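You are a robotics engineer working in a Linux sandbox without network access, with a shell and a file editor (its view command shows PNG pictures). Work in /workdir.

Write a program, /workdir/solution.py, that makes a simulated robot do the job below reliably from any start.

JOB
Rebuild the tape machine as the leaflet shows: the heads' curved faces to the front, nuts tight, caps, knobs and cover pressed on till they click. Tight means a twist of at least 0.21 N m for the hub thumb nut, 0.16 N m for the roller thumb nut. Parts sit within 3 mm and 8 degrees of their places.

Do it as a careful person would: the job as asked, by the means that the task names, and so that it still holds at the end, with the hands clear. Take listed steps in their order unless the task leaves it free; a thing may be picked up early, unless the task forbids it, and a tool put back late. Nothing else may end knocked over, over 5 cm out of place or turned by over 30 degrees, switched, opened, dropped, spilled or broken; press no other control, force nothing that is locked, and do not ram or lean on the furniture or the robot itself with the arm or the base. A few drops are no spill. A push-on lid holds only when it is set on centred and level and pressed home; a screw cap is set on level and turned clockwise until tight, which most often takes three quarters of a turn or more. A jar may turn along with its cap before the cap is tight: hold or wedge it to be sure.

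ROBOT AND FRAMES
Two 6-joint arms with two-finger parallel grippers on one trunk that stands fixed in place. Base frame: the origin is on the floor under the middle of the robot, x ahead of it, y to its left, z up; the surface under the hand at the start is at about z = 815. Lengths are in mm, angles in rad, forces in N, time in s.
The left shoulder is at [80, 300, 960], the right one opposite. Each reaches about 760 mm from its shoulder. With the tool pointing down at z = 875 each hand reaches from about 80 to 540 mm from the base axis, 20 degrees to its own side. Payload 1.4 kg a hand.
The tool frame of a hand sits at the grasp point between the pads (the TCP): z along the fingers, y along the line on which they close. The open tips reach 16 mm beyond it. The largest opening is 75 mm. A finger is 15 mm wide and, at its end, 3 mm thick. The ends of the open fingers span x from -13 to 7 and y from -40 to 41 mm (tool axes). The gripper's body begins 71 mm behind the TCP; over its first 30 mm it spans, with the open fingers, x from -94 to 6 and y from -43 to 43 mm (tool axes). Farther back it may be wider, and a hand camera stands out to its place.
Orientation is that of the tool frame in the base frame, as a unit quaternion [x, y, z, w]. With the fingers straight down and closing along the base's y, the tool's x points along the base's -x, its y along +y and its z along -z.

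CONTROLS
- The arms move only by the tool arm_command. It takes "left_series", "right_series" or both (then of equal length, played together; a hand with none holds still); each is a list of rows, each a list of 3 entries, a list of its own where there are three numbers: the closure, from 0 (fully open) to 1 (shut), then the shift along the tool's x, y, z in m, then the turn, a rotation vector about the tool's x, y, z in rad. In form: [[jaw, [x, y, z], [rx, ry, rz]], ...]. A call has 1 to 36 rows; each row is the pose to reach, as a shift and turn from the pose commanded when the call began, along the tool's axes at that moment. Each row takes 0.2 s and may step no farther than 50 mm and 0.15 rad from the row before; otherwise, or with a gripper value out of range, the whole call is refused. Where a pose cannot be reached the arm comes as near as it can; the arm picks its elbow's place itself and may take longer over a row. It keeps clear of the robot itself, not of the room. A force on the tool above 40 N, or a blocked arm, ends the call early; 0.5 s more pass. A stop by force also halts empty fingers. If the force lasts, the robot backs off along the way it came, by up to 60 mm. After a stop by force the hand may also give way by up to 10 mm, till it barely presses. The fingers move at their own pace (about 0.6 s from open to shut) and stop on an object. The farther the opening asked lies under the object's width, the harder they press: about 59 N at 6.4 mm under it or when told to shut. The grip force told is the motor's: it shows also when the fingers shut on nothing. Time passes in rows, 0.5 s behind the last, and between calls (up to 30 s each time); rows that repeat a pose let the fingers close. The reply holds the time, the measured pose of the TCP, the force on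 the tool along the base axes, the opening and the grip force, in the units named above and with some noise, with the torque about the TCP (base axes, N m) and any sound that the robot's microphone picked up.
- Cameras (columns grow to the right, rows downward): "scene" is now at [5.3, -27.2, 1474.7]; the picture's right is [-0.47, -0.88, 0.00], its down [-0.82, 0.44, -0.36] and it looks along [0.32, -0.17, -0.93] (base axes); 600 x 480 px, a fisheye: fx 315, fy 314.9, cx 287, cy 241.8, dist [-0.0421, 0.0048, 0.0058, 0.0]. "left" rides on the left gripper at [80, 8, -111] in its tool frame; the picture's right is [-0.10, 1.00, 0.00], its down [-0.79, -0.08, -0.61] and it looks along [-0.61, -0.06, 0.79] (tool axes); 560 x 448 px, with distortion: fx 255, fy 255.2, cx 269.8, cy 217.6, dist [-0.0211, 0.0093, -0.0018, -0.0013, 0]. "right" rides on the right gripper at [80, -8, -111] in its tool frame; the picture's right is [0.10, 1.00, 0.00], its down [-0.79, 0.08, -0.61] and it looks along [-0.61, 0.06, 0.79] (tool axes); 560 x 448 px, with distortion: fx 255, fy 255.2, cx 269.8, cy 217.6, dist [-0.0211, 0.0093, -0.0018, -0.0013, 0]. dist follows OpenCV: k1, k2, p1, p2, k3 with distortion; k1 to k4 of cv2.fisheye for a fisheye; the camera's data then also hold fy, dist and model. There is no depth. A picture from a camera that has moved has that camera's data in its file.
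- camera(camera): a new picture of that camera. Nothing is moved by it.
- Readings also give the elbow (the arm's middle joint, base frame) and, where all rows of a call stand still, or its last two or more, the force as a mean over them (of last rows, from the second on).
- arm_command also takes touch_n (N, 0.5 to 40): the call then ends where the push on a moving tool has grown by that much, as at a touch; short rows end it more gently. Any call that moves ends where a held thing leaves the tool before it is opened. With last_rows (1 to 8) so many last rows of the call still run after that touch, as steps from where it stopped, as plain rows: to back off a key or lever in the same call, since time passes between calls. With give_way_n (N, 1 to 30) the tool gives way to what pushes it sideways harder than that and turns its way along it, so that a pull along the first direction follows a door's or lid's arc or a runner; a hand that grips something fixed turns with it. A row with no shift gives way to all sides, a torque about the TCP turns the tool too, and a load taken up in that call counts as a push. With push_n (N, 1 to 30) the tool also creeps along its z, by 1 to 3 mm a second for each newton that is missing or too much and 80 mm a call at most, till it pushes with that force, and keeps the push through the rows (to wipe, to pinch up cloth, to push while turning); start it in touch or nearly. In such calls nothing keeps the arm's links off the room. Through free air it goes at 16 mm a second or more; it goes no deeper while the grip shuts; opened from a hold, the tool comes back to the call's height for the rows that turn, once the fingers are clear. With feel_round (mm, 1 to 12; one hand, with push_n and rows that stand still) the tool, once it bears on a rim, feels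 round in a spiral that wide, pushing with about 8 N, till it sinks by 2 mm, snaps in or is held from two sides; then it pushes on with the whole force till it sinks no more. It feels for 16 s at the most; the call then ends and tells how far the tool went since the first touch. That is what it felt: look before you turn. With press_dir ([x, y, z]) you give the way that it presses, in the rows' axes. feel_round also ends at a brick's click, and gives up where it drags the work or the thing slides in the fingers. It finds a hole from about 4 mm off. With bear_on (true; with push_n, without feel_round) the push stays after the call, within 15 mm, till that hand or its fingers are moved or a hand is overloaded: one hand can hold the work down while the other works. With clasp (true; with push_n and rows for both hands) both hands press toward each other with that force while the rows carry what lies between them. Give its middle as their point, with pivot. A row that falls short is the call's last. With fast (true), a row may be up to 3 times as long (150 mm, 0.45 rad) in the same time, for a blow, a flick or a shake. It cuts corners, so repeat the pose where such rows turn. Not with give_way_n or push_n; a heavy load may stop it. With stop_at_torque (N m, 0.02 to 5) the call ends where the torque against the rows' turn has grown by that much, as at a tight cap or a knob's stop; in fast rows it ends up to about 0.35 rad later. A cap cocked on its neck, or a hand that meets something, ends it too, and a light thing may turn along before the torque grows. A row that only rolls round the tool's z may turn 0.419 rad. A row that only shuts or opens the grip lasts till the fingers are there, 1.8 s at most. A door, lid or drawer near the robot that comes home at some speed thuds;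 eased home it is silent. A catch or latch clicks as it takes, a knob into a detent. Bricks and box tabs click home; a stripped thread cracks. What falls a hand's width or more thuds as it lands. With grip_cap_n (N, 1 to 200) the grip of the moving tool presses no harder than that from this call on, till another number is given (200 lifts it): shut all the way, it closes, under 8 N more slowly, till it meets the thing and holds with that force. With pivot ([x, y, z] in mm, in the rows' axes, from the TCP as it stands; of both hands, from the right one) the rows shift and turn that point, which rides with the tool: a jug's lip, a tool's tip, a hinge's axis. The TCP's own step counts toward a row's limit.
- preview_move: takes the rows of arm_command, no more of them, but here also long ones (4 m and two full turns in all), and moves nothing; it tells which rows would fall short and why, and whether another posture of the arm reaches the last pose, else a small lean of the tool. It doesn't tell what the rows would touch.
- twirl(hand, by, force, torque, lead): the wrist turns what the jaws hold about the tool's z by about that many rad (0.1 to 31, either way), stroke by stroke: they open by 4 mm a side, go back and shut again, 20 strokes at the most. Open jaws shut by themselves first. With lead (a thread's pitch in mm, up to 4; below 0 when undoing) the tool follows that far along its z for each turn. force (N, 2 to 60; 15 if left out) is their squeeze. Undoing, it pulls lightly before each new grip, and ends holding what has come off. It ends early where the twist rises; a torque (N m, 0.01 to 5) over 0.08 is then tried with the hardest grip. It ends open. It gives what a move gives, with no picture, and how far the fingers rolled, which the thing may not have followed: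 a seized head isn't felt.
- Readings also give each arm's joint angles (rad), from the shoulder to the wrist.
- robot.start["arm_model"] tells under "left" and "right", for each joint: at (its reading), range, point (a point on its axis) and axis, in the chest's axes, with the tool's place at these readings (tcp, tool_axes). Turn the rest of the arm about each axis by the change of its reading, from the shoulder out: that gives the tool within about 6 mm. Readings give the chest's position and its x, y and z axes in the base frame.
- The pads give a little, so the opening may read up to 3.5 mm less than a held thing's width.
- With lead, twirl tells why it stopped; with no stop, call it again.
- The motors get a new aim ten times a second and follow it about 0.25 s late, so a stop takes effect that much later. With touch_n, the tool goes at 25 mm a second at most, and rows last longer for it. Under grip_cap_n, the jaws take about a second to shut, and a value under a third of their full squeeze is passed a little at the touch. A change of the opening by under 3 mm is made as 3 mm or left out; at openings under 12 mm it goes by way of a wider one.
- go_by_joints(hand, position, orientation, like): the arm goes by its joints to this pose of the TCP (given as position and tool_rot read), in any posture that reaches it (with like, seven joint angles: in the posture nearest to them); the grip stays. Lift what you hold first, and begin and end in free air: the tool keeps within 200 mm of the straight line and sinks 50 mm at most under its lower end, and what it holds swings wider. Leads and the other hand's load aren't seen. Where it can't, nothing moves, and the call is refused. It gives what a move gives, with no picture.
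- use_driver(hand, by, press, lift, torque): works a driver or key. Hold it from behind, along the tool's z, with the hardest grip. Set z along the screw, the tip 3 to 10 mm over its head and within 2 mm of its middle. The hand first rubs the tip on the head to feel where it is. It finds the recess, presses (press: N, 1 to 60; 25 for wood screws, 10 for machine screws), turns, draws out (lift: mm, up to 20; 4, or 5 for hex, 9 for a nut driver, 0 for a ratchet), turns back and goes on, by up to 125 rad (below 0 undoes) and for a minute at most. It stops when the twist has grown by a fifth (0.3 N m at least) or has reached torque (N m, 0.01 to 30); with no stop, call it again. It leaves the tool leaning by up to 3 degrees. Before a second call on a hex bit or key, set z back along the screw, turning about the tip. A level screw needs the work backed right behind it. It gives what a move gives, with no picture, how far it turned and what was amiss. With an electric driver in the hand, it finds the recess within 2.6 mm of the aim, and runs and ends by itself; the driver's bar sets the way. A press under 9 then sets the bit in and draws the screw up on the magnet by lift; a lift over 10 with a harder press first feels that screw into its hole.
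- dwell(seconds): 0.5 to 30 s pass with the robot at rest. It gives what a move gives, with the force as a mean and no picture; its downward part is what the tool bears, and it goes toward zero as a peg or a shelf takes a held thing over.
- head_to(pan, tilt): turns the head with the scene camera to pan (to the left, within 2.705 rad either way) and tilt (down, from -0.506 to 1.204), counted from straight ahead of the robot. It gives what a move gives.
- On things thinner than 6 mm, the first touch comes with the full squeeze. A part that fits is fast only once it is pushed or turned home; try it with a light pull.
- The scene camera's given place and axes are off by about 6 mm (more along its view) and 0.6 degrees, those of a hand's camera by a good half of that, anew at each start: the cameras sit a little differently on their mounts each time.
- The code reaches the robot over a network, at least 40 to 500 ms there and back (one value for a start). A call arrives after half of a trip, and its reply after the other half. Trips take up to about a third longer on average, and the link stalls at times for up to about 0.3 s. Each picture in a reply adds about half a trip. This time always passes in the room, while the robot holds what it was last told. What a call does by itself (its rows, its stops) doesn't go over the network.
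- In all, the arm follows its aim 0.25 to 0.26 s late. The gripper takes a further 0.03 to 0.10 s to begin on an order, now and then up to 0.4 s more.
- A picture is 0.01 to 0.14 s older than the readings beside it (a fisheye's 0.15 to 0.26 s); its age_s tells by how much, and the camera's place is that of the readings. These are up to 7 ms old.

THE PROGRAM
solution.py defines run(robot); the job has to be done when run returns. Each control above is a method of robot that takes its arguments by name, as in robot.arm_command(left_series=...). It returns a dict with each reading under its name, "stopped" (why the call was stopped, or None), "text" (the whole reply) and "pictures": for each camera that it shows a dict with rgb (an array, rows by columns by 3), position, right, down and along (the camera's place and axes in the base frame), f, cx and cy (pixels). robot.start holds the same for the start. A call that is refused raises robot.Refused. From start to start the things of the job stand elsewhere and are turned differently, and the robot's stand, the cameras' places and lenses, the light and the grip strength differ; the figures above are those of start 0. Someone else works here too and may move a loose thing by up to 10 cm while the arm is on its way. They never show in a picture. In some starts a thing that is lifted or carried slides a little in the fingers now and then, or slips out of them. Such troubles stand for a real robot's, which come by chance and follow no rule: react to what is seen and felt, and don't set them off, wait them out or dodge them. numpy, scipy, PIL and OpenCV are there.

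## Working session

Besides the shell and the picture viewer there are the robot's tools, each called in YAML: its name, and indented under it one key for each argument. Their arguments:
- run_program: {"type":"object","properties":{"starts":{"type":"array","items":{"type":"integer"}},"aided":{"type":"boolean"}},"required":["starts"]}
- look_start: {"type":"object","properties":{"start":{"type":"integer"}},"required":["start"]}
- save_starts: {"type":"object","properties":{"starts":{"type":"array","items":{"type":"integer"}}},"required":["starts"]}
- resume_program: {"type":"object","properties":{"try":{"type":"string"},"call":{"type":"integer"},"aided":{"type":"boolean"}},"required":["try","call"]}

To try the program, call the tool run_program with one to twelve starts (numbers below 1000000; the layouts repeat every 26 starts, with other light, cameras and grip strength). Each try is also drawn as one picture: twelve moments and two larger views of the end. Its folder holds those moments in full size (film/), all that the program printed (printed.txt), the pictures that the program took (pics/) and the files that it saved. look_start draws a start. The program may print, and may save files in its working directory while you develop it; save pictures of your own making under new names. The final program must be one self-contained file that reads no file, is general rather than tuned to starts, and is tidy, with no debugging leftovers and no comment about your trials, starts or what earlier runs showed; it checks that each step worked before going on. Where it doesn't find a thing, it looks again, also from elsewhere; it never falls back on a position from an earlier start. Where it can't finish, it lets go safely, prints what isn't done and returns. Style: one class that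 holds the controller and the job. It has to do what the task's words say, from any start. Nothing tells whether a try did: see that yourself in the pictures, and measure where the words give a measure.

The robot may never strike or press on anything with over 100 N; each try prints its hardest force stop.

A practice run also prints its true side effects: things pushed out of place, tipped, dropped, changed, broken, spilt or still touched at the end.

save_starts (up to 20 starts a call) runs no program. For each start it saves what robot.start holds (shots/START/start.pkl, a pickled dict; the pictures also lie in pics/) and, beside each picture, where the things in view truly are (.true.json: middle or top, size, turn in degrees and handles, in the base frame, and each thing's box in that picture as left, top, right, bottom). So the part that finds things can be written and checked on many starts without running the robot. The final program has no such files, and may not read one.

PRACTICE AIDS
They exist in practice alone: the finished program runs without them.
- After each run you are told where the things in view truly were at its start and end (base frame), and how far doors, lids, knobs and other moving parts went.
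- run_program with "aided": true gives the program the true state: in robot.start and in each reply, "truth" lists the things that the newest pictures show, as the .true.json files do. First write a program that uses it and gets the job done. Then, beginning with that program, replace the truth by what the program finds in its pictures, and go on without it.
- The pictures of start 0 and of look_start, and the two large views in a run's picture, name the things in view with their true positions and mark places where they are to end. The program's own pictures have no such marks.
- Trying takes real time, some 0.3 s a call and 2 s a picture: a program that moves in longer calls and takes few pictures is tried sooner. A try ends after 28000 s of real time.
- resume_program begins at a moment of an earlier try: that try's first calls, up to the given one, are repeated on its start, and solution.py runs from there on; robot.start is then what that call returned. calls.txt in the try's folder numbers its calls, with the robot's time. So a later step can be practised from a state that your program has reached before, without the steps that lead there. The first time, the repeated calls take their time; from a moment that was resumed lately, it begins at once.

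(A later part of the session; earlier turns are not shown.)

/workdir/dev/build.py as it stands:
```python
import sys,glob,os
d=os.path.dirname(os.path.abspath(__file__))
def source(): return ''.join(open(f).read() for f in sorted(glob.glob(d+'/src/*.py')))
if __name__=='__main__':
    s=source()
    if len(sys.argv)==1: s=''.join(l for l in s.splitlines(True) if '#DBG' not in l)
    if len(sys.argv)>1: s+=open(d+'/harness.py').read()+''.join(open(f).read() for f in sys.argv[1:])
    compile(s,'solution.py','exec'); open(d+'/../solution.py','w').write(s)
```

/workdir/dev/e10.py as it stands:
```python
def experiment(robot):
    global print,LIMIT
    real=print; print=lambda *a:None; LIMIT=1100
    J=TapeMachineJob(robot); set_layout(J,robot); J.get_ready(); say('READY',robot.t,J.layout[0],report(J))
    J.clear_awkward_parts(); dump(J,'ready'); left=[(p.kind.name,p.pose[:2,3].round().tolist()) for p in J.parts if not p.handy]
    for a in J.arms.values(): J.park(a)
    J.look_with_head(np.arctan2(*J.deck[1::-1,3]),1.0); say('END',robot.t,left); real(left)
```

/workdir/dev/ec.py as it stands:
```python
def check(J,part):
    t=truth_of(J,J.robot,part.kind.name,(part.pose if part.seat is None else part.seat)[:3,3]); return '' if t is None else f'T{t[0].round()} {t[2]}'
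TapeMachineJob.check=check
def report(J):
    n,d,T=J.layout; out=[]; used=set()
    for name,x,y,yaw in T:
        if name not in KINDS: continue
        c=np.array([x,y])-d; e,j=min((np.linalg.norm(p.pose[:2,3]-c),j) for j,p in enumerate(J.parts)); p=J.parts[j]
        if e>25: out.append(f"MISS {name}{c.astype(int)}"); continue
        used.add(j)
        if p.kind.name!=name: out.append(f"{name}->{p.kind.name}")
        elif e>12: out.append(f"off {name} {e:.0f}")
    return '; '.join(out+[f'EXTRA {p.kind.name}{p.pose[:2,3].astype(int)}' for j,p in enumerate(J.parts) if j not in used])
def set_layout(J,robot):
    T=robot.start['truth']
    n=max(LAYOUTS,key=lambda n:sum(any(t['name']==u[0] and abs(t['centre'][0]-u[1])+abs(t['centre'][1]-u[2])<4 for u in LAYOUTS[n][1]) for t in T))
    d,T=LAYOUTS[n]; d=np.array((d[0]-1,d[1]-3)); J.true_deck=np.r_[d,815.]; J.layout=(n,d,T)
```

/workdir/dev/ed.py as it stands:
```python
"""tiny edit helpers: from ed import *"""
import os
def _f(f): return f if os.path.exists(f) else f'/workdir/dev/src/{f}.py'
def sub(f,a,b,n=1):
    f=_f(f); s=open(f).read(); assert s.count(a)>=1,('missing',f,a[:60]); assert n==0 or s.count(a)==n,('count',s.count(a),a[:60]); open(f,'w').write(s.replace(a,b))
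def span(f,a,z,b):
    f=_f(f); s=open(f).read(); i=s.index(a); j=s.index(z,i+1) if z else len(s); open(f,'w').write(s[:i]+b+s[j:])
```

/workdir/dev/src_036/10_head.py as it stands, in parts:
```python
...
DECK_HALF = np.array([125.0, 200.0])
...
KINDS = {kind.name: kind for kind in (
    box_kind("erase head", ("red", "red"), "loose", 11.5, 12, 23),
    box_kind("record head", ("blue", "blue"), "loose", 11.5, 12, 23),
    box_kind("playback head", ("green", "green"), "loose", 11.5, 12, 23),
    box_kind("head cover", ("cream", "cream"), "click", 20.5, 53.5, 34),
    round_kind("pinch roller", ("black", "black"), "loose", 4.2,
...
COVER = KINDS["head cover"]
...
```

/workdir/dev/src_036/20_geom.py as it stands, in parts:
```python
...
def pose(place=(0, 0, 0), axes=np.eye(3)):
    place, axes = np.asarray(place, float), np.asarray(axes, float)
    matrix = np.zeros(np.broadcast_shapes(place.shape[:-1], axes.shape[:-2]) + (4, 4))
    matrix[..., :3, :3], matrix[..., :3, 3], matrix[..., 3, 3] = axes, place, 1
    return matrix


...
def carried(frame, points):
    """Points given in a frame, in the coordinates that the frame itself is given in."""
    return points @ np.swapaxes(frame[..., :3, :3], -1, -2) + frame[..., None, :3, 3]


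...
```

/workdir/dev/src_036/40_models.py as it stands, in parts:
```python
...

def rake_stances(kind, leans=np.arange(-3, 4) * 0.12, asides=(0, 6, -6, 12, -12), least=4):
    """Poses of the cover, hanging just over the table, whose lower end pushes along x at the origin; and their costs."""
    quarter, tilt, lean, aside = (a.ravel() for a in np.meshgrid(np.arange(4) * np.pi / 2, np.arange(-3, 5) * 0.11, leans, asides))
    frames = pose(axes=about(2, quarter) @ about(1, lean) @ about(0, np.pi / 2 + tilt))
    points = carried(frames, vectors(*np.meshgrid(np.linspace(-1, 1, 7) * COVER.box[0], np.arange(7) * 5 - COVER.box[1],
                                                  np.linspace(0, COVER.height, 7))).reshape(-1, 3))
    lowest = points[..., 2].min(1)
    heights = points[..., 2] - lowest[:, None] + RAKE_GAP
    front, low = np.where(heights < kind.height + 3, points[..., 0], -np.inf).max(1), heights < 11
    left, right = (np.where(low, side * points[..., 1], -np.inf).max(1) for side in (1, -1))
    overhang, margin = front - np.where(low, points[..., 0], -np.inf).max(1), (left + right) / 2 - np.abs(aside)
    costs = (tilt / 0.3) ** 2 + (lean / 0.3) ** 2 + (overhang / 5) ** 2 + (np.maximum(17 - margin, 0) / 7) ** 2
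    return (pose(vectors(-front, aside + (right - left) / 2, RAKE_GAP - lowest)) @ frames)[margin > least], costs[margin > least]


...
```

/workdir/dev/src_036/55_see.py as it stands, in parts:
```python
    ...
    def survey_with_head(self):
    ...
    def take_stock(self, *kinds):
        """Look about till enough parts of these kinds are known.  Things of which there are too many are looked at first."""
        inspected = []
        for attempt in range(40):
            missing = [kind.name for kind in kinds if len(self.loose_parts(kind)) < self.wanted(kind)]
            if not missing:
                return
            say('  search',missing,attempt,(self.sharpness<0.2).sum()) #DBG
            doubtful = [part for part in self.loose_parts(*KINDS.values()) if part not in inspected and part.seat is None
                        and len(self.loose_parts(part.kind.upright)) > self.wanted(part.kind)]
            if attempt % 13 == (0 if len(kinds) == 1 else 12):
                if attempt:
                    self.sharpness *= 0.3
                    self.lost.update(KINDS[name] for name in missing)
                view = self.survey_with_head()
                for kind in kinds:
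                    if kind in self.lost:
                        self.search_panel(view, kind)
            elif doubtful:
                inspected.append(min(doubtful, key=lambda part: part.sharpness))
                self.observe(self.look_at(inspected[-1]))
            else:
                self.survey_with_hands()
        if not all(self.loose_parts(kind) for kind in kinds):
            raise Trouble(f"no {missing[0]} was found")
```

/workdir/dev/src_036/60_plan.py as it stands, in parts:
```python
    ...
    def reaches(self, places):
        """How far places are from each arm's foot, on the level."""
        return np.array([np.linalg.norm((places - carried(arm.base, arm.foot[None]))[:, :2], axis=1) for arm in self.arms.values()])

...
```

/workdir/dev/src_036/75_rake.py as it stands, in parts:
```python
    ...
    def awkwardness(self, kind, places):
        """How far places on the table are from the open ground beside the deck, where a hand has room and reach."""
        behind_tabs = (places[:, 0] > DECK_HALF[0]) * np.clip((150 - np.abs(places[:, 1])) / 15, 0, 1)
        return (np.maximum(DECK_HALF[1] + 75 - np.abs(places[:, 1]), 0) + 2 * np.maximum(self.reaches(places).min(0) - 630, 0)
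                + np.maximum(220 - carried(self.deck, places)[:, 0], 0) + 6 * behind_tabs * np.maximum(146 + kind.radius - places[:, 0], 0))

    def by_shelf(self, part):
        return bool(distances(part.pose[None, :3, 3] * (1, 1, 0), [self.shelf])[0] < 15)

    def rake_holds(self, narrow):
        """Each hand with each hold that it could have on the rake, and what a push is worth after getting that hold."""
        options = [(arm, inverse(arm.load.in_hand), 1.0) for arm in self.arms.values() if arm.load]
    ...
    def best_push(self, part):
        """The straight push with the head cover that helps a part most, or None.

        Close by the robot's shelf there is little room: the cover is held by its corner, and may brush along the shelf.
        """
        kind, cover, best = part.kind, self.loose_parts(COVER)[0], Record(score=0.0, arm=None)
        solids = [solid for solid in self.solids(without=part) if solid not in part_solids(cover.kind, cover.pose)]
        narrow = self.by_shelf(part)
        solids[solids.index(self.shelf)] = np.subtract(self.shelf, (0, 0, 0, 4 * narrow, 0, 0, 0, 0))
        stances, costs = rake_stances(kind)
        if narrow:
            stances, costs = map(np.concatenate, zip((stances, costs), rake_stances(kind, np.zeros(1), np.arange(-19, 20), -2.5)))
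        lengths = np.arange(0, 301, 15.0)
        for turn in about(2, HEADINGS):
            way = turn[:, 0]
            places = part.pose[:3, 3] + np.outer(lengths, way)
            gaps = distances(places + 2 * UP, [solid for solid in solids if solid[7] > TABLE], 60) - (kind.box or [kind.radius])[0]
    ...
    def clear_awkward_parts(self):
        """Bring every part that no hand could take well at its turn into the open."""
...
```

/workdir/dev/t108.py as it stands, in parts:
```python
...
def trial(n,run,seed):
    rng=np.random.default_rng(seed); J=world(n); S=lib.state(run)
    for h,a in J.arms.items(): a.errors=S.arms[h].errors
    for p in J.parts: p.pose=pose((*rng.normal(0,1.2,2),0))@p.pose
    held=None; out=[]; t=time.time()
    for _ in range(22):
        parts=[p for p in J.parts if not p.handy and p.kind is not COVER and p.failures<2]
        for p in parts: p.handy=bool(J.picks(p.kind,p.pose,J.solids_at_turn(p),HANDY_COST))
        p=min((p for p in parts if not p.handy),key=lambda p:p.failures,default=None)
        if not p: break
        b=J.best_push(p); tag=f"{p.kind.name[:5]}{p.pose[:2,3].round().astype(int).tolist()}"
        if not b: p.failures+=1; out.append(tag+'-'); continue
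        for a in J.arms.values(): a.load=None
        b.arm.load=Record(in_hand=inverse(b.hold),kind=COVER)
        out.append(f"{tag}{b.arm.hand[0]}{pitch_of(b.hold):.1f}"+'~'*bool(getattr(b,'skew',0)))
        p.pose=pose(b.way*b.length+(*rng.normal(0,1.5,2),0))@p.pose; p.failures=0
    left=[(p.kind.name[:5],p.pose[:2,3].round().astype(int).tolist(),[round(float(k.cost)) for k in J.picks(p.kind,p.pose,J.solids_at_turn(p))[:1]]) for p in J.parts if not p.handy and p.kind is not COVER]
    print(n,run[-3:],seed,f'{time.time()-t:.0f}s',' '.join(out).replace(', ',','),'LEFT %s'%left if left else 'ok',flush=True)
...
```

```bash
cd /workdir/dev; cat > /tmp/e1.py <<'E'
from ed import *
span('75_rake','''        """How far places on the table are from the open ground''','''    def by_shelf''','''        """How far places on the table are from the open ground beside the deck, where a hand has room and reach.

        Behind the deck, a part gains nothing by going along it till it stands far enough out to pass the tabs.
        """
        x, y = places[:, 0], np.abs(places[:, 1])
        penned = (x > DECK_HALF[0]) * np.clip((150 - y) / 15, 0, 1) * np.maximum(146 + kind.radius - x, 0)
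        return (np.maximum(DECK_HALF[1] + 75 - y * (penned < 4), 0) + 2 * np.maximum(self.reaches(places).min(0) - 630, 0)
                + np.maximum(220 - carried(self.deck, places)[:, 0], 0) + 6 * penned)

''')
sub('75_rake','''        narrow = self.by_shelf(part)
''','''        narrow, (x, y) = self.by_shelf(part), part.pose[:2, 3]
        if x > DECK_HALF[0] and abs(y) < DECK_HALF[1]:
            part.pose = pose((max(DECK_HALF[0] + (kind.box or [kind.radius])[0] + 0.5 - x, 0), 0, 0)) @ part.pose
''')
sub('40_models','asides=(0, 6, -6, 12, -12), least=4','asides=(0, 6, -6, 12, -12, 15, -15), least=4')
sub('t108.py',"parts=[p for p in J.parts if not p.handy and p.kind is not COVER and p.failures<2]","parts=[p for k in KINDS.values() for p in J.parts if p.kind is k and not p.handy and p.kind is not COVER and p.failures<2]")
E
PYTHONPATH=. python3 /tmp/e1.py; python3 build.py aid.py ec.py e10.py
(OMP_NUM_THREADS=1 timeout 560 python3 t108.py 5:036_start213:4 5:031_start83:3 > a.txt 2>&1 &  OMP_NUM_THREADS=1 timeout 560 python3 t108.py 9:036_start217:4 9:031_start87:2 > b.txt 2>&1; wait); cut -c1-330 a.txt b.txt
```

```text
5 213 0 29s guide[140,3]l-0.6 guide[152,-84]l-0.6 ok
5 213 1 27s guide[140,1]l-0.6 guide[151,-88]l-0.6 ok
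5 213 2 27s guide[140,4]l-0.6 guide[150,-86]l-0.6 ok
5 213 3 26s guide[140,4]l-0.6 guide[150,-88]l-0.6 ok
5 t83 0 27s guide[140,3]l-0.6 guide[152,-84]l-0.6 ok
5 t83 1 25s guide[140,1]l-0.6 guide[151,-88]l-0.6 ok
5 t83 2 24s guide[140,4]l-0.6 guide[150,-86]l-0.6 ok
9 217 0 23s guide[147,30]r-0.6 guide[156,3]- reel [166,-46]r-1.0 reel [180,-162]r-1.0 reel [160,-200]r-1.0 guide[156,3]r-1.0 guide[176,-128]r-1.0 ok
9 217 1 22s guide[147,28]l-0.6 guide[148,73]l-0.6 guide[157,29]l-1.0 guide[175,161]l-1.0 reel [167,-45]r-1.0 reel [182,-165]r-1.0 reel [160,-182]r-1.0 ok
9 217 2 20s guide[148,31]l-0.6 guide[154,90]l-0.6 reel [166,-46]r-1.0 reel [181,-166]r-1.0 reel [159,-186]r-1.0 reel [158,-199]r-1.0 ok
9 217 3 27s guide[145,31]l-0.6 guide[143,74]- reel [166,-45]r-1.0 reel [182,-163]r-1.0 reel [158,-183]r-1.0 reel [158,-198]r-1.0 guide[143,74]l-0.6 guide[161,-58]r-0.6 guide[161,-195]r-0.6 ok
9 t87 0 22s guide[147,30]r-0.6 guide[156,3]- reel [166,-46]r-1.0 reel [180,-162]r-1.0 reel [160,-200]r-1.0 guide[156,3]r-1.0 guide[176,-128]r-1.0 ok
9 t87 1 22s guide[147,28]l-0.6 guide[148,73]l-0.6 guide[157,29]l-1.0 guide[175,161]l-1.0 reel [167,-45]r-1.0 reel [182,-165]r-1.0 reel [160,-182]r-1.0 ok
```

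```bash
cd /workdir/dev; cat > /tmp/e1.py <<'E'
from ed import *
sub('80_job','''            self.survey_with_head()
            self.clear_awkward_parts()
''','''            self.survey_with_head()
            for part in self.parts:
                part.handy, part.failures = False, 0
            self.clear_awkward_parts()
''')
E
PYTHONPATH=. python3 /tmp/e1.py; python3 build.py aid.py ec.py e10.py
(OMP_NUM_THREADS=1 timeout 570 python3 t108.py 19:031_start83:3 23:031_start87:3 1:031_start79:3 17:036_start225:3 > a.txt 2>&1 &  OMP_NUM_THREADS=1 timeout 570 python3 t108.py 6:036_start214:3 10:036_start218:3 25:031_start103:3 11:036_start219:3 21:031_start99:3 > b.txt 2>&1; wait); cat a.txt b.txt | awk '{n=gsub(/\][lr]-/,"&"); d=gsub(/\]- /,"&"); if ($NF=="ok") printf "%s:%d/%d ", $1, n, d; else print "\n" $0}' | cut -c1-420
```

```text
19 t83 0 29s pinch[151,61]l-0.6 pinch[170,-71]l-0.6 pinch[168,-98]- reel [179,-155]l-1.0 reel [173,159]l-1.0 pinch[168,-98]l-1.0 pinch[170,-171]l-1.0 pinch[155,-192]- pinch[155,-192]- LEFT [('pinch', [155, -192], [])]

19 t83 1 26s pinch[151,59]l-0.6 pinch[169,-75]l-0.6 pinch[167,-106]- reel [181,-154]l-1.0 reel [173,160]l-1.0 pinch[167,-106]l-1.0 pinch[167,-166]l-1.0 pinch[153,-191]- pinch[153,-191]- LEFT [('pinch', [153, -191], [])]

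19 t83 2 25s pinch[152,62]l-0.6 pinch[168,-72]l-0.6 pinch[168,-100]- reel [182,-154]l-1.0 reel [174,159]l-1.0 pinch[168,-100]l-1.0 pinch[156,-187]l-1.0 pinch[147,-199]- pinch[147,-199]- LEFT [('pinch', [147, -199], [])]

23 t87 0 32s capst[-85,205]- guide[270,328]l-0.6 reel [188,17]l-1.0 reel [186,154]l-1.0 capst[-85,205]- LEFT [('capst', [-85, 205], [10])]

23 t87 1 33s capst[-85,203]- guide[272,329]l-0.6 reel [185,17]l-1.0 reel [184,151]l-1.0 capst[-85,203]- LEFT [('capst', [-85, 203], [])]
23:3/0 1:4/0 1:4/0 1:4/0 17:1/0 17:1/0 17:1/0 6:1/0 6:1/0 6:1/0 10:2/0 10:2/0 10:2/0 25:3/0 25:3/0 25:3/0 11:2/0 11:2/0 11:2/0 
21 t99 0 40s capst[-132,30]l-0.6 capst[-130,167]- capst[-130,167]- LEFT [('capst', [-130, 167], [14])]

21 t99 1 36s capst[-131,30]- capst[-131,30]- LEFT [('capst', [-131, 30], [13])]

21 t99 2 35s capst[-130,29]- capst[-130,29]- LEFT [('capst', [-130, 29], [14])]
```

```bash
cd /workdir/dev; ls; wc -l src/*
```

```text
a.txt
aid.py
aid_old.py
att.pkl
att0.pkl
att1.pkl
b.txt
build.py
c.py
cache
cam.py
det.py
det0.pkl
det1.pkl
det_newa.pkl
det_newb.pkl
det_olda.pkl
det_oldb.pkl
e1.py
e10.py
e11.py
e2.py
e3.py
e4.py
e5.py
e6.py
e7.py
e8.py
e9.py
ec.py
ed.py
f.sh
fake.py
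fallen.pkl
final_034.py
fk
g.sh
h.sh
harness.py
k.sh
kin.py
layouts.pkl
lib.py
m.png
m1.png
mont.py
o.sh
ov.py
p.py
pecks.pkl
show.py
simplan.py
src
src_023
src_024
src_025
src_026
src_027
src_028
src_029
src_029b
src_030
src_031
src_033
src_034
src_036
src_v1
t1.py
t10.py
t100.py
t101.py
t102.py
t103.py
t104.py
t105.py
t106.py
t107.py
t108.py
t11.py
t12.py
t13.py
t14.py
t15.py
t16.py
t17.py
t18.py
t19.py
t2.py
t20.py
t21.py
t22.py
t23.py
t24.py
t25.py
t26.py
t27.py
t28.py
t3.py
t30.py
t31.py
t32.py
t33.py
t34.py
t35.py
t36.py
t37.py
t38.py
t39.py
t4.py
t40.py
t41.py
t42.py
t43.py
t44.py
t45.py
t46.py
t47.py
t48.py
t49.py
t5.py
t50.py
t51.py
t52.py
t53.py
t54.py
t55.py
t56.py
t57.py
t58.py
t59.py
t6.py
t60.py
t61.py
t62.py
t63.py
t7.py
t70.py
t71.py
t72.py
t73.py
t74.py
t75.py
t76.py
t77.py
t78.py
t79.py
t8.py
t80.py
t81.py
t82.py
t83.py
t84.py
t85.py
t86.py
t87.py
t88.py
t89.py
t9.py
t90.py
t91.py
t92.py
t93.py
t94.py
t95.py
t96.py
t97.py
t98.py
t99.py
tones.pkl
track.py
truth.py
views.py
world.py
   149 src/10_head.py
   158 src/20_geom.py
   171 src/30_cam.py
   302 src/40_models.py
   248 src/45_find.py
   295 src/50_class.py
   216 src/55_see.py
   213 src/60_plan.py
   465 src/70_act.py
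   233 src/75_rake.py
   151 src/80_job.py
  2601 total
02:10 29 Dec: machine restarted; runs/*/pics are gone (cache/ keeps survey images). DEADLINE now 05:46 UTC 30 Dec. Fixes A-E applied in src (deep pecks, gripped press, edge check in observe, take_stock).
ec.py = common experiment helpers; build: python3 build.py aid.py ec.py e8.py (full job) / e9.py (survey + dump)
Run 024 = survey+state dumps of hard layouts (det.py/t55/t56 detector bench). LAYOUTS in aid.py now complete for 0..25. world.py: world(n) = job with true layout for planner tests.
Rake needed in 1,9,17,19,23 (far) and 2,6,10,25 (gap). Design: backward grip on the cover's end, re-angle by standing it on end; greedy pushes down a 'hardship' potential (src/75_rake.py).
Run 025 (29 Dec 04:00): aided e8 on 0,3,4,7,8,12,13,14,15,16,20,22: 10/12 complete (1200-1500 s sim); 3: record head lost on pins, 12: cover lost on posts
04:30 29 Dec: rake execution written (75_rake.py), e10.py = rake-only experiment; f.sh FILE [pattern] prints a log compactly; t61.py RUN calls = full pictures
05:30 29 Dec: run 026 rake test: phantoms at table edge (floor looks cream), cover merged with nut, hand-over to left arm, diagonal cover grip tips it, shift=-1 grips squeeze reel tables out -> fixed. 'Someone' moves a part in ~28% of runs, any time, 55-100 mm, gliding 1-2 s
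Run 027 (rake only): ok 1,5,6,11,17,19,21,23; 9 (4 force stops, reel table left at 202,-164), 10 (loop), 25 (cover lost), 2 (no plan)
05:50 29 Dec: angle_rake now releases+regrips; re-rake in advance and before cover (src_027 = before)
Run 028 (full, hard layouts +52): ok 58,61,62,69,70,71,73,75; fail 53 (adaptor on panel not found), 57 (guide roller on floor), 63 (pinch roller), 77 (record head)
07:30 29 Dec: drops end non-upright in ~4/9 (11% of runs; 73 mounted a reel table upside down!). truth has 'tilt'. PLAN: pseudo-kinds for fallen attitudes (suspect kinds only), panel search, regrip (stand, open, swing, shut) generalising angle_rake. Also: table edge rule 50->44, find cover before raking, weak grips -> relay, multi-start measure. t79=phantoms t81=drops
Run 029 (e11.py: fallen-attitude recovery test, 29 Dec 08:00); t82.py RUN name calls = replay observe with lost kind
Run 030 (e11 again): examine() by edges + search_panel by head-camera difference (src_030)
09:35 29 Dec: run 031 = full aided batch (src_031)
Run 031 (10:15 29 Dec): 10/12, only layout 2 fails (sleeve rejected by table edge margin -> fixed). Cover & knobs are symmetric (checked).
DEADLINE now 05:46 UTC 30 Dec
```

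```bash
cd /workdir/dev; cat src/75_rake.py; cat t108.py
```

```text
    # ------------------------------------------------------------------------------------------------- awkward parts
    # Some parts stand where no hand can grip them: far behind the deck, or in the gap before it.  They are pushed into
    # the open with the head cover, held by one end, before anything is fitted.

    def awkwardness(self, kind, places):
        """How far places on the table are from the open ground beside the deck, where a hand has room and reach.

        Behind the deck, a part gains nothing by going along it till it stands far enough out to pass the tabs.
        """
        x, y = places[:, 0], np.abs(places[:, 1])
        penned = (x > DECK_HALF[0]) * np.clip((150 - y) / 15, 0, 1) * np.maximum(146 + kind.radius - x, 0)
        return (np.maximum(DECK_HALF[1] + 75 - y * (penned < 4), 0) + 2 * np.maximum(self.reaches(places).min(0) - 630, 0)
                + np.maximum(220 - carried(self.deck, places)[:, 0], 0) + 6 * penned)

    def by_shelf(self, part):
        return bool(distances(part.pose[None, :3, 3] * (1, 1, 0), [self.shelf])[0] < 15)

    def rake_holds(self, narrow):
        """Each hand with each hold that it could have on the rake, and what a push is worth after getting that hold."""
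        options = [(arm, inverse(arm.load.in_hand), 1.0) for arm in self.arms.values() if arm.load]
        holds_ = [rake_hold(pitch) for pitch in RAKE_PITCHES] + [rake_hold(-1.25, (0, 44, 27))] * narrow
        return options + [(arm, hold, 0.7 if arm.load else 0.6 if hold is holds_[0] else 0.45) for arm in self.arms.values() for hold in holds_]

    def best_push(self, part):
        """The straight push with the head cover that helps a part most, or None.

        Close by the robot's shelf there is little room: the cover is held by its corner, and may brush along the shelf.
        """
        kind, cover, best = part.kind, self.loose_parts(COVER)[0], Record(score=0.0, arm=None)
        solids = [solid for solid in self.solids(without=part) if solid not in part_solids(cover.kind, cover.pose)]
        narrow, (x, y) = self.by_shelf(part), part.pose[:2, 3]
        if x > DECK_HALF[0] and abs(y) < DECK_HALF[1]:
            part.pose = pose((max(DECK_HALF[0] + (kind.box or [kind.radius])[0] + 0.5 - x, 0), 0, 0)) @ part.pose
        solids[solids.index(self.shelf)] = np.subtract(self.shelf, (0, 0, 0, 4 * narrow, 0, 0, 0, 0))
        stances, costs = rake_stances(kind)
        if narrow:
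            stances, costs = map(np.concatenate, zip((stances, costs), rake_stances(kind, np.zeros(1), np.arange(-19, 20), -2.5)))
        lengths = np.arange(0, 301, 15.0)
        for turn in about(2, HEADINGS):
            way = turn[:, 0]
            places = part.pose[:3, 3] + np.outer(lengths, way)
            gaps = distances(places + 2 * UP, [solid for solid in solids if solid[7] > TABLE], 60) - (kind.box or [kind.radius])[0]
            free = (gaps > min(gaps[0], 6) - 1.5) & self.on_table(places, 25)
            gains = self.awkwardness(kind, places[:1]) - self.awkwardness(kind, places) - 0.2 * lengths
            gains = gains[:np.argmin(np.r_[True, free[1:], False])]
            for arm, hold, worth in self.rake_holds(narrow):
                load = carried(inverse(hold), part_hull(COVER))
                starts = pose(places[0] - way * (kind.radius + RAKE_LEAD), turn) @ stances @ hold
                alive, least = np.flatnonzero(worth * gains.max() / (1 + 0.12 * costs) > best.score), np.full(len(starts), 7.0)
                for i, move in [(0, height * UP) for height in (0, 30, 60 + 20 * narrow)] + [(i, way * (lengths[i] + RAKE_LEAD)) for i in range(1, len(gains))]:
                    angles = angles_for(arm, pose(move) @ starts[alive])
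                    angles, alive = (a[joint_room(arm, angles) > 0.02] for a in (angles, alive))
                    if len(alive):
                        near = solids + part_solids(kind, part.pose) * (i == 0)
                        least[alive] = np.minimum(least[alive], self.clearance(arm, angles, RAKE_WIDTH, near, load, 7))
                        alive = alive[least[alive] > 1 - 3 * narrow]
                    if not len(alive):
                        break
                    scores = worth * (gains[i] - 8) / (1 + 0.12 * costs[alive] + 0.03 * (7 - least[alive]) ** 2)
                    if scores.max() > best.score:
                        j = alive[np.argmax(scores)]
                        best = Record(score=scores.max(), arm=arm, hold=hold, ready=worth == 1, way=way, length=min(lengths[i], 135),
                                      frame=starts[j] @ inverse(hold), gap=least[j], narrow=narrow, rise=80 if narrow else 30)
        return best if best.arm else None

    def rake_costs(self, arm, frames, solids, pitch=RAKE_PITCHES[0]):
        """What it costs a hand to take the cover, lying at each of some poses, by the one end and by the other."""
        tools = (frames[:, None] @ pose(axes=about(2, [0, np.pi])) @ rake_hold(pitch)).reshape(-1, 4, 4)
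        return self.rate(arm, tools, np.tile(35 * UP, (len(tools), 1)), RAKE_WIDTH + 14, solids).reshape(-1, 2)

    def take_rake(self, arm):
        """Make one move toward having the head cover in a hand, held by its end."""
        cover = self.loose_parts(COVER)[0]
        if cover.in_hand is not None:
            self.stow(self.holder(), raker=arm)
            return
        if cover.kind is not COVER or self.in_doubt(cover):
            self.advance(cover, pose(SEATS[COVER.name][0]))
            return
        costs = self.rake_costs(arm, cover.pose[None], self.solids(without=cover))[0]
        say('== rake',arm.hand,self.robot.t,len(self.robot.log),cover.pose[:3,3].round(),costs.min()) #DBG
        if costs.min() > 9 + 4 * cover.moves:
            self.set_aside(cover, raker=arm)
            return
        cover.pose = cover.pose @ pose(axes=about(2, np.pi * np.argmin(costs)))
        pick = Record(arm=arm, hold=rake_hold(RAKE_PITCHES[0]), out=35 * UP, width=RAKE_WIDTH, opening=RAKE_WIDTH + 14,
                      blind=False, shift=0, square=True)
        if self.approach(cover, pick):
            self.pick_up(cover, pick)

    def lower_rake(self, arm, start, push):
        """Let the rake down, and return the tool's pose there, or None where it meets something on the way.

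        In the narrows it is first laid lightly against the shelf, which then guides it past the deck.
        """
        if push.narrow:
            ahead = self.deck[0, :3]
            gap = distances(carried(start @ arm.load.in_hand, part_hull(COVER)), [self.shelf]).min()
            self.settle(arm, pose((8 - gap) * ahead + push.rise * UP) @ start, 1.5)
            self.shift(arm, pose((-5 - gap) * ahead + push.rise * UP) @ start, 6)
            say('  against',gap.round(1),(self.tool(arm)-start)[:3,3],arm.force) #DBG
            start = pose(ahead * ((self.tool(arm) - start)[:3, 3] @ ahead)) @ start
        else:
            self.settle(arm, raised(start, push.rise), 1.5)
        for height in np.linspace(push.rise, 0, 1 + push.rise // 26)[1:]:
            self.shift(arm, raised(start, height), 10)
            say('  lowered',round(height),(raised(start,height)-self.tool(arm))[:3,3],arm.force) #DBG
            if self.distance_to(arm, raised(start, height)) > 12:
                return None
        if self.distance_to(arm, start) > 4:
            self.shift(arm, start, 10)
        return start if self.distance_to(arm, start) < 7 else None

    def push_part(self, part, push):
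        """Let the rake down behind a part, push that along the table, and look where it has got to."""
        arm, cover, planned, off_shelf = push.arm, push.arm.load, part.pose, pose(10 * push.narrow * self.deck[0, :3])
        self.use(arm)
        self.travel(arm, off_shelf @ raised(push.frame @ push.hold, push.rise + 5))
        view = self.look(arm)
        self.check_hold(view)
        self.observe(view)
        start = pose((part.pose - planned)[:3, 3]) @ push.frame @ inverse(cover.in_hand)
        if part not in self.parts or np.linalg.norm((start - push.frame @ push.hold)[:3, 3]) > 4 + push.gap + 3 * push.narrow:
            return
        start = self.lower_rake(arm, start, push)
        lowered = start is not None
        for length in np.linspace(0, push.length + RAKE_LEAD, 2 + int(push.length / 40)) if lowered else ():
            self.shift(arm, pose(push.way * length) @ start, 10)
            part.pose = pose(push.way * max((self.tool(arm) - start)[:3, 3] @ push.way - RAKE_LEAD, 0)) @ planned
            say('  pushed',round(length),(pose(push.way*length)@start-self.tool(arm))[:3,3],arm.force) #DBG
            if self.distance_to(arm, pose(push.way * length) @ start) > 14:
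                break
        self.move_straight(arm, pose(12 * UP - 5 * lowered * push.way) @ self.relaxed(arm), 10, wait=False)
        if push.narrow:
            self.move_straight(arm, raised(self.aimed(arm), push.rise * lowered + 1), 15, wait=False)
            self.move_straight(arm, off_shelf @ self.aimed(arm), 10, wait=False)
        part.sharpness = 0.0
        view = self.look_at(part, arm)
        self.measure_held(view, cover)
        self.observe(view)
        say('  now',part in self.parts,part.kind.name,part.pose[:2,3].round(),self.check(part)) #DBG
        if not lowered:
            raise Trouble(f"the head cover did not come down behind the {part.kind.name}")
        if np.linalg.norm((part.pose - planned)[:3, 3]) > 25:
            part.failures = 0

    def set_aside(self, part, **options):
        """Move a part to a waiting place."""
        picks = self.picks(part.kind, part.pose, self.solids(without=part))
        plan = self.relay_move(part, picks, pose(SEATS[part.kind.name][0]), **options)
        say('== aside',part.kind.name,self.robot.t,len(self.robot.log),part.pose[:2,3].round(),plan.pick and (plan.pick.arm.hand,round(plan.pick.cost,1),round(plan.cost,1),plan.frame[:3,3])) #DBG
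        if plan.pick is None:
            raise Trouble(f"no hand can take hold of the {part.kind.name}")
        if self.approach(part, plan.pick):
            self.pick_up(part, plan.pick)
            self.put_down(plan.pick.arm, plan.frame)

    def neighbours(self, part, reach):
        """The other loose parts within some reach of a part, the nearest first."""
        def gap(other):
            return np.linalg.norm((other.pose - part.pose)[:3, 3])

        return sorted((other for other in self.parts if other is not part and other.in_hand is None and other.seat is None
                       and gap(other) < reach), key=gap)

    def make_room(self, part):
        """Set aside the nearest of a part's neighbours that is easily gripped.  Returns whether there is one."""
        for other in self.neighbours(part, 135):
            if self.picks(other.kind, other.pose, self.solids(without=other), 14):
                if self.holder():
                    self.stow(self.holder(), panel=False)
                self.set_aside(other, panel=False, keep_free=[cylinder(*part.pose[:2, 3], 170, TABLE, TABLE + 10)])
                return True
        return False

    def bring_out(self, part):
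        """Make one move toward having an awkward part in the open."""
        holder = self.holder()
        if self.in_doubt(part):
            self.examine(part)
            return
        if part.sharpness < 0.6:
            view = self.look_at(part)
            if part in self.observe(view) and view.located:
                self.measure(view, part, 4.0)
            part.sharpness = max(part.sharpness, 0.6)
            return
        if not holder and part.failures < 2 and self.picks(part.kind, part.pose, self.solids(without=part), 14):
            self.set_aside(part, panel=False)
            return
        if not holder and not part.failures and self.by_shelf(part) and self.make_room(part):
            return
        if self.wanted(COVER) and not self.loose_parts(COVER):
            self.take_stock(COVER)
        push = part.kind.upright is not COVER and self.loose_parts(COVER) and self.best_push(part)
        say('== push',part.kind.name,self.robot.t,len(self.robot.log),part.pose[:2,3].round(),push and (push.arm.hand,pitch_of(push.hold).round(2),push.ready,push.way[:2],push.length,round(push.score),push.gap.round(1),push.frame[:3,1].round(2))) #DBG
        if push and push.ready:
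            self.push_part(part, push)
        elif push and push.arm is holder:
            self.regrip(holder, -1, [pitch_of(push.hold) + QUARTER], list(carried(push.hold, PAD[None])[0]))
        elif push:
            self.take_rake(push.arm)
        else:
            part.failures += 1
            for other in self.neighbours(part, 80):
                if len(self.loose_parts(other.kind.upright)) > self.wanted(other.kind):
                    self.forget(other, lost=False)
            if part.failures > 1:
                self.make_room(part)

    def clear_awkward_parts(self):
        """Bring every part that no hand could take well at its turn into the open."""
        for _ in range(60):
            parts = [part for kind in KINDS.values() for part in self.loose_parts(kind)[:self.wanted(kind)]
                     if not part.handy and part.in_hand is None and part.seat is None and part.failures < 7]
            for part in parts:
                part.handy = bool(self.picks(part.kind, part.pose, self.solids_at_turn(part), HANDY_COST))
            part = min((part for part in parts if not part.handy), key=lambda part: part.failures, default=None)
            try:
                if part:
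                    self.bring_out(part)
                elif any(len(self.loose_parts(kind)) < self.wanted(kind) for kind in KINDS.values()):
                    self.take_stock(*KINDS.values())
                else:
                    break
            except MISHAPS as trouble:
                say('  TROUBLE',self.robot.t,trouble if isinstance(trouble,Trouble) else traceback.format_exc()) #DBG
                if not part:
                    break
                part.failures += 1
                self.recover(trouble, keep=COVER)
        self.recover(None, panel=False)
"""greedy rake sequences offline: t108.py layout:run ... (run gives the arms' calibration)"""
from world import *
import sys,time,lib
def trial(n,run,seed):
    rng=np.random.default_rng(seed); J=world(n); S=lib.state(run)
    for h,a in J.arms.items(): a.errors=S.arms[h].errors
    for p in J.parts: p.pose=pose((*rng.normal(0,1.2,2),0))@p.pose
    held=None; out=[]; t=time.time()
    for _ in range(22):
        parts=[p for k in KINDS.values() for p in J.parts if p.kind is k and not p.handy and p.kind is not COVER and p.failures<2]
        for p in parts: p.handy=bool(J.picks(p.kind,p.pose,J.solids_at_turn(p),HANDY_COST))
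        p=min((p for p in parts if not p.handy),key=lambda p:p.failures,default=None)
        if not p: break
        b=J.best_push(p); tag=f"{p.kind.name[:5]}{p.pose[:2,3].round().astype(int).tolist()}"
        if not b: p.failures+=1; out.append(tag+'-'); continue
        for a in J.arms.values(): a.load=None
        b.arm.load=Record(in_hand=inverse(b.hold),kind=COVER)
        out.append(f"{tag}{b.arm.hand[0]}{pitch_of(b.hold):.1f}"+'~'*bool(getattr(b,'skew',0)))
        p.pose=pose(b.way*b.length+(*rng.normal(0,1.5,2),0))@p.pose; p.failures=0
    left=[(p.kind.name[:5],p.pose[:2,3].round().astype(int).tolist(),[round(float(k.cost)) for k in J.picks(p.kind,p.pose,J.solids_at_turn(p))[:1]]) for p in J.parts if not p.handy and p.kind is not COVER]
    print(n,run[-3:],seed,f'{time.time()-t:.0f}s',' '.join(out).replace(', ',','),'LEFT %s'%left if left else 'ok',flush=True)
for a in sys.argv[1:]:
    n,run,seeds=a.split(':')
    for seed in range(int(seeds)): trial(int(n),run,seed)
```

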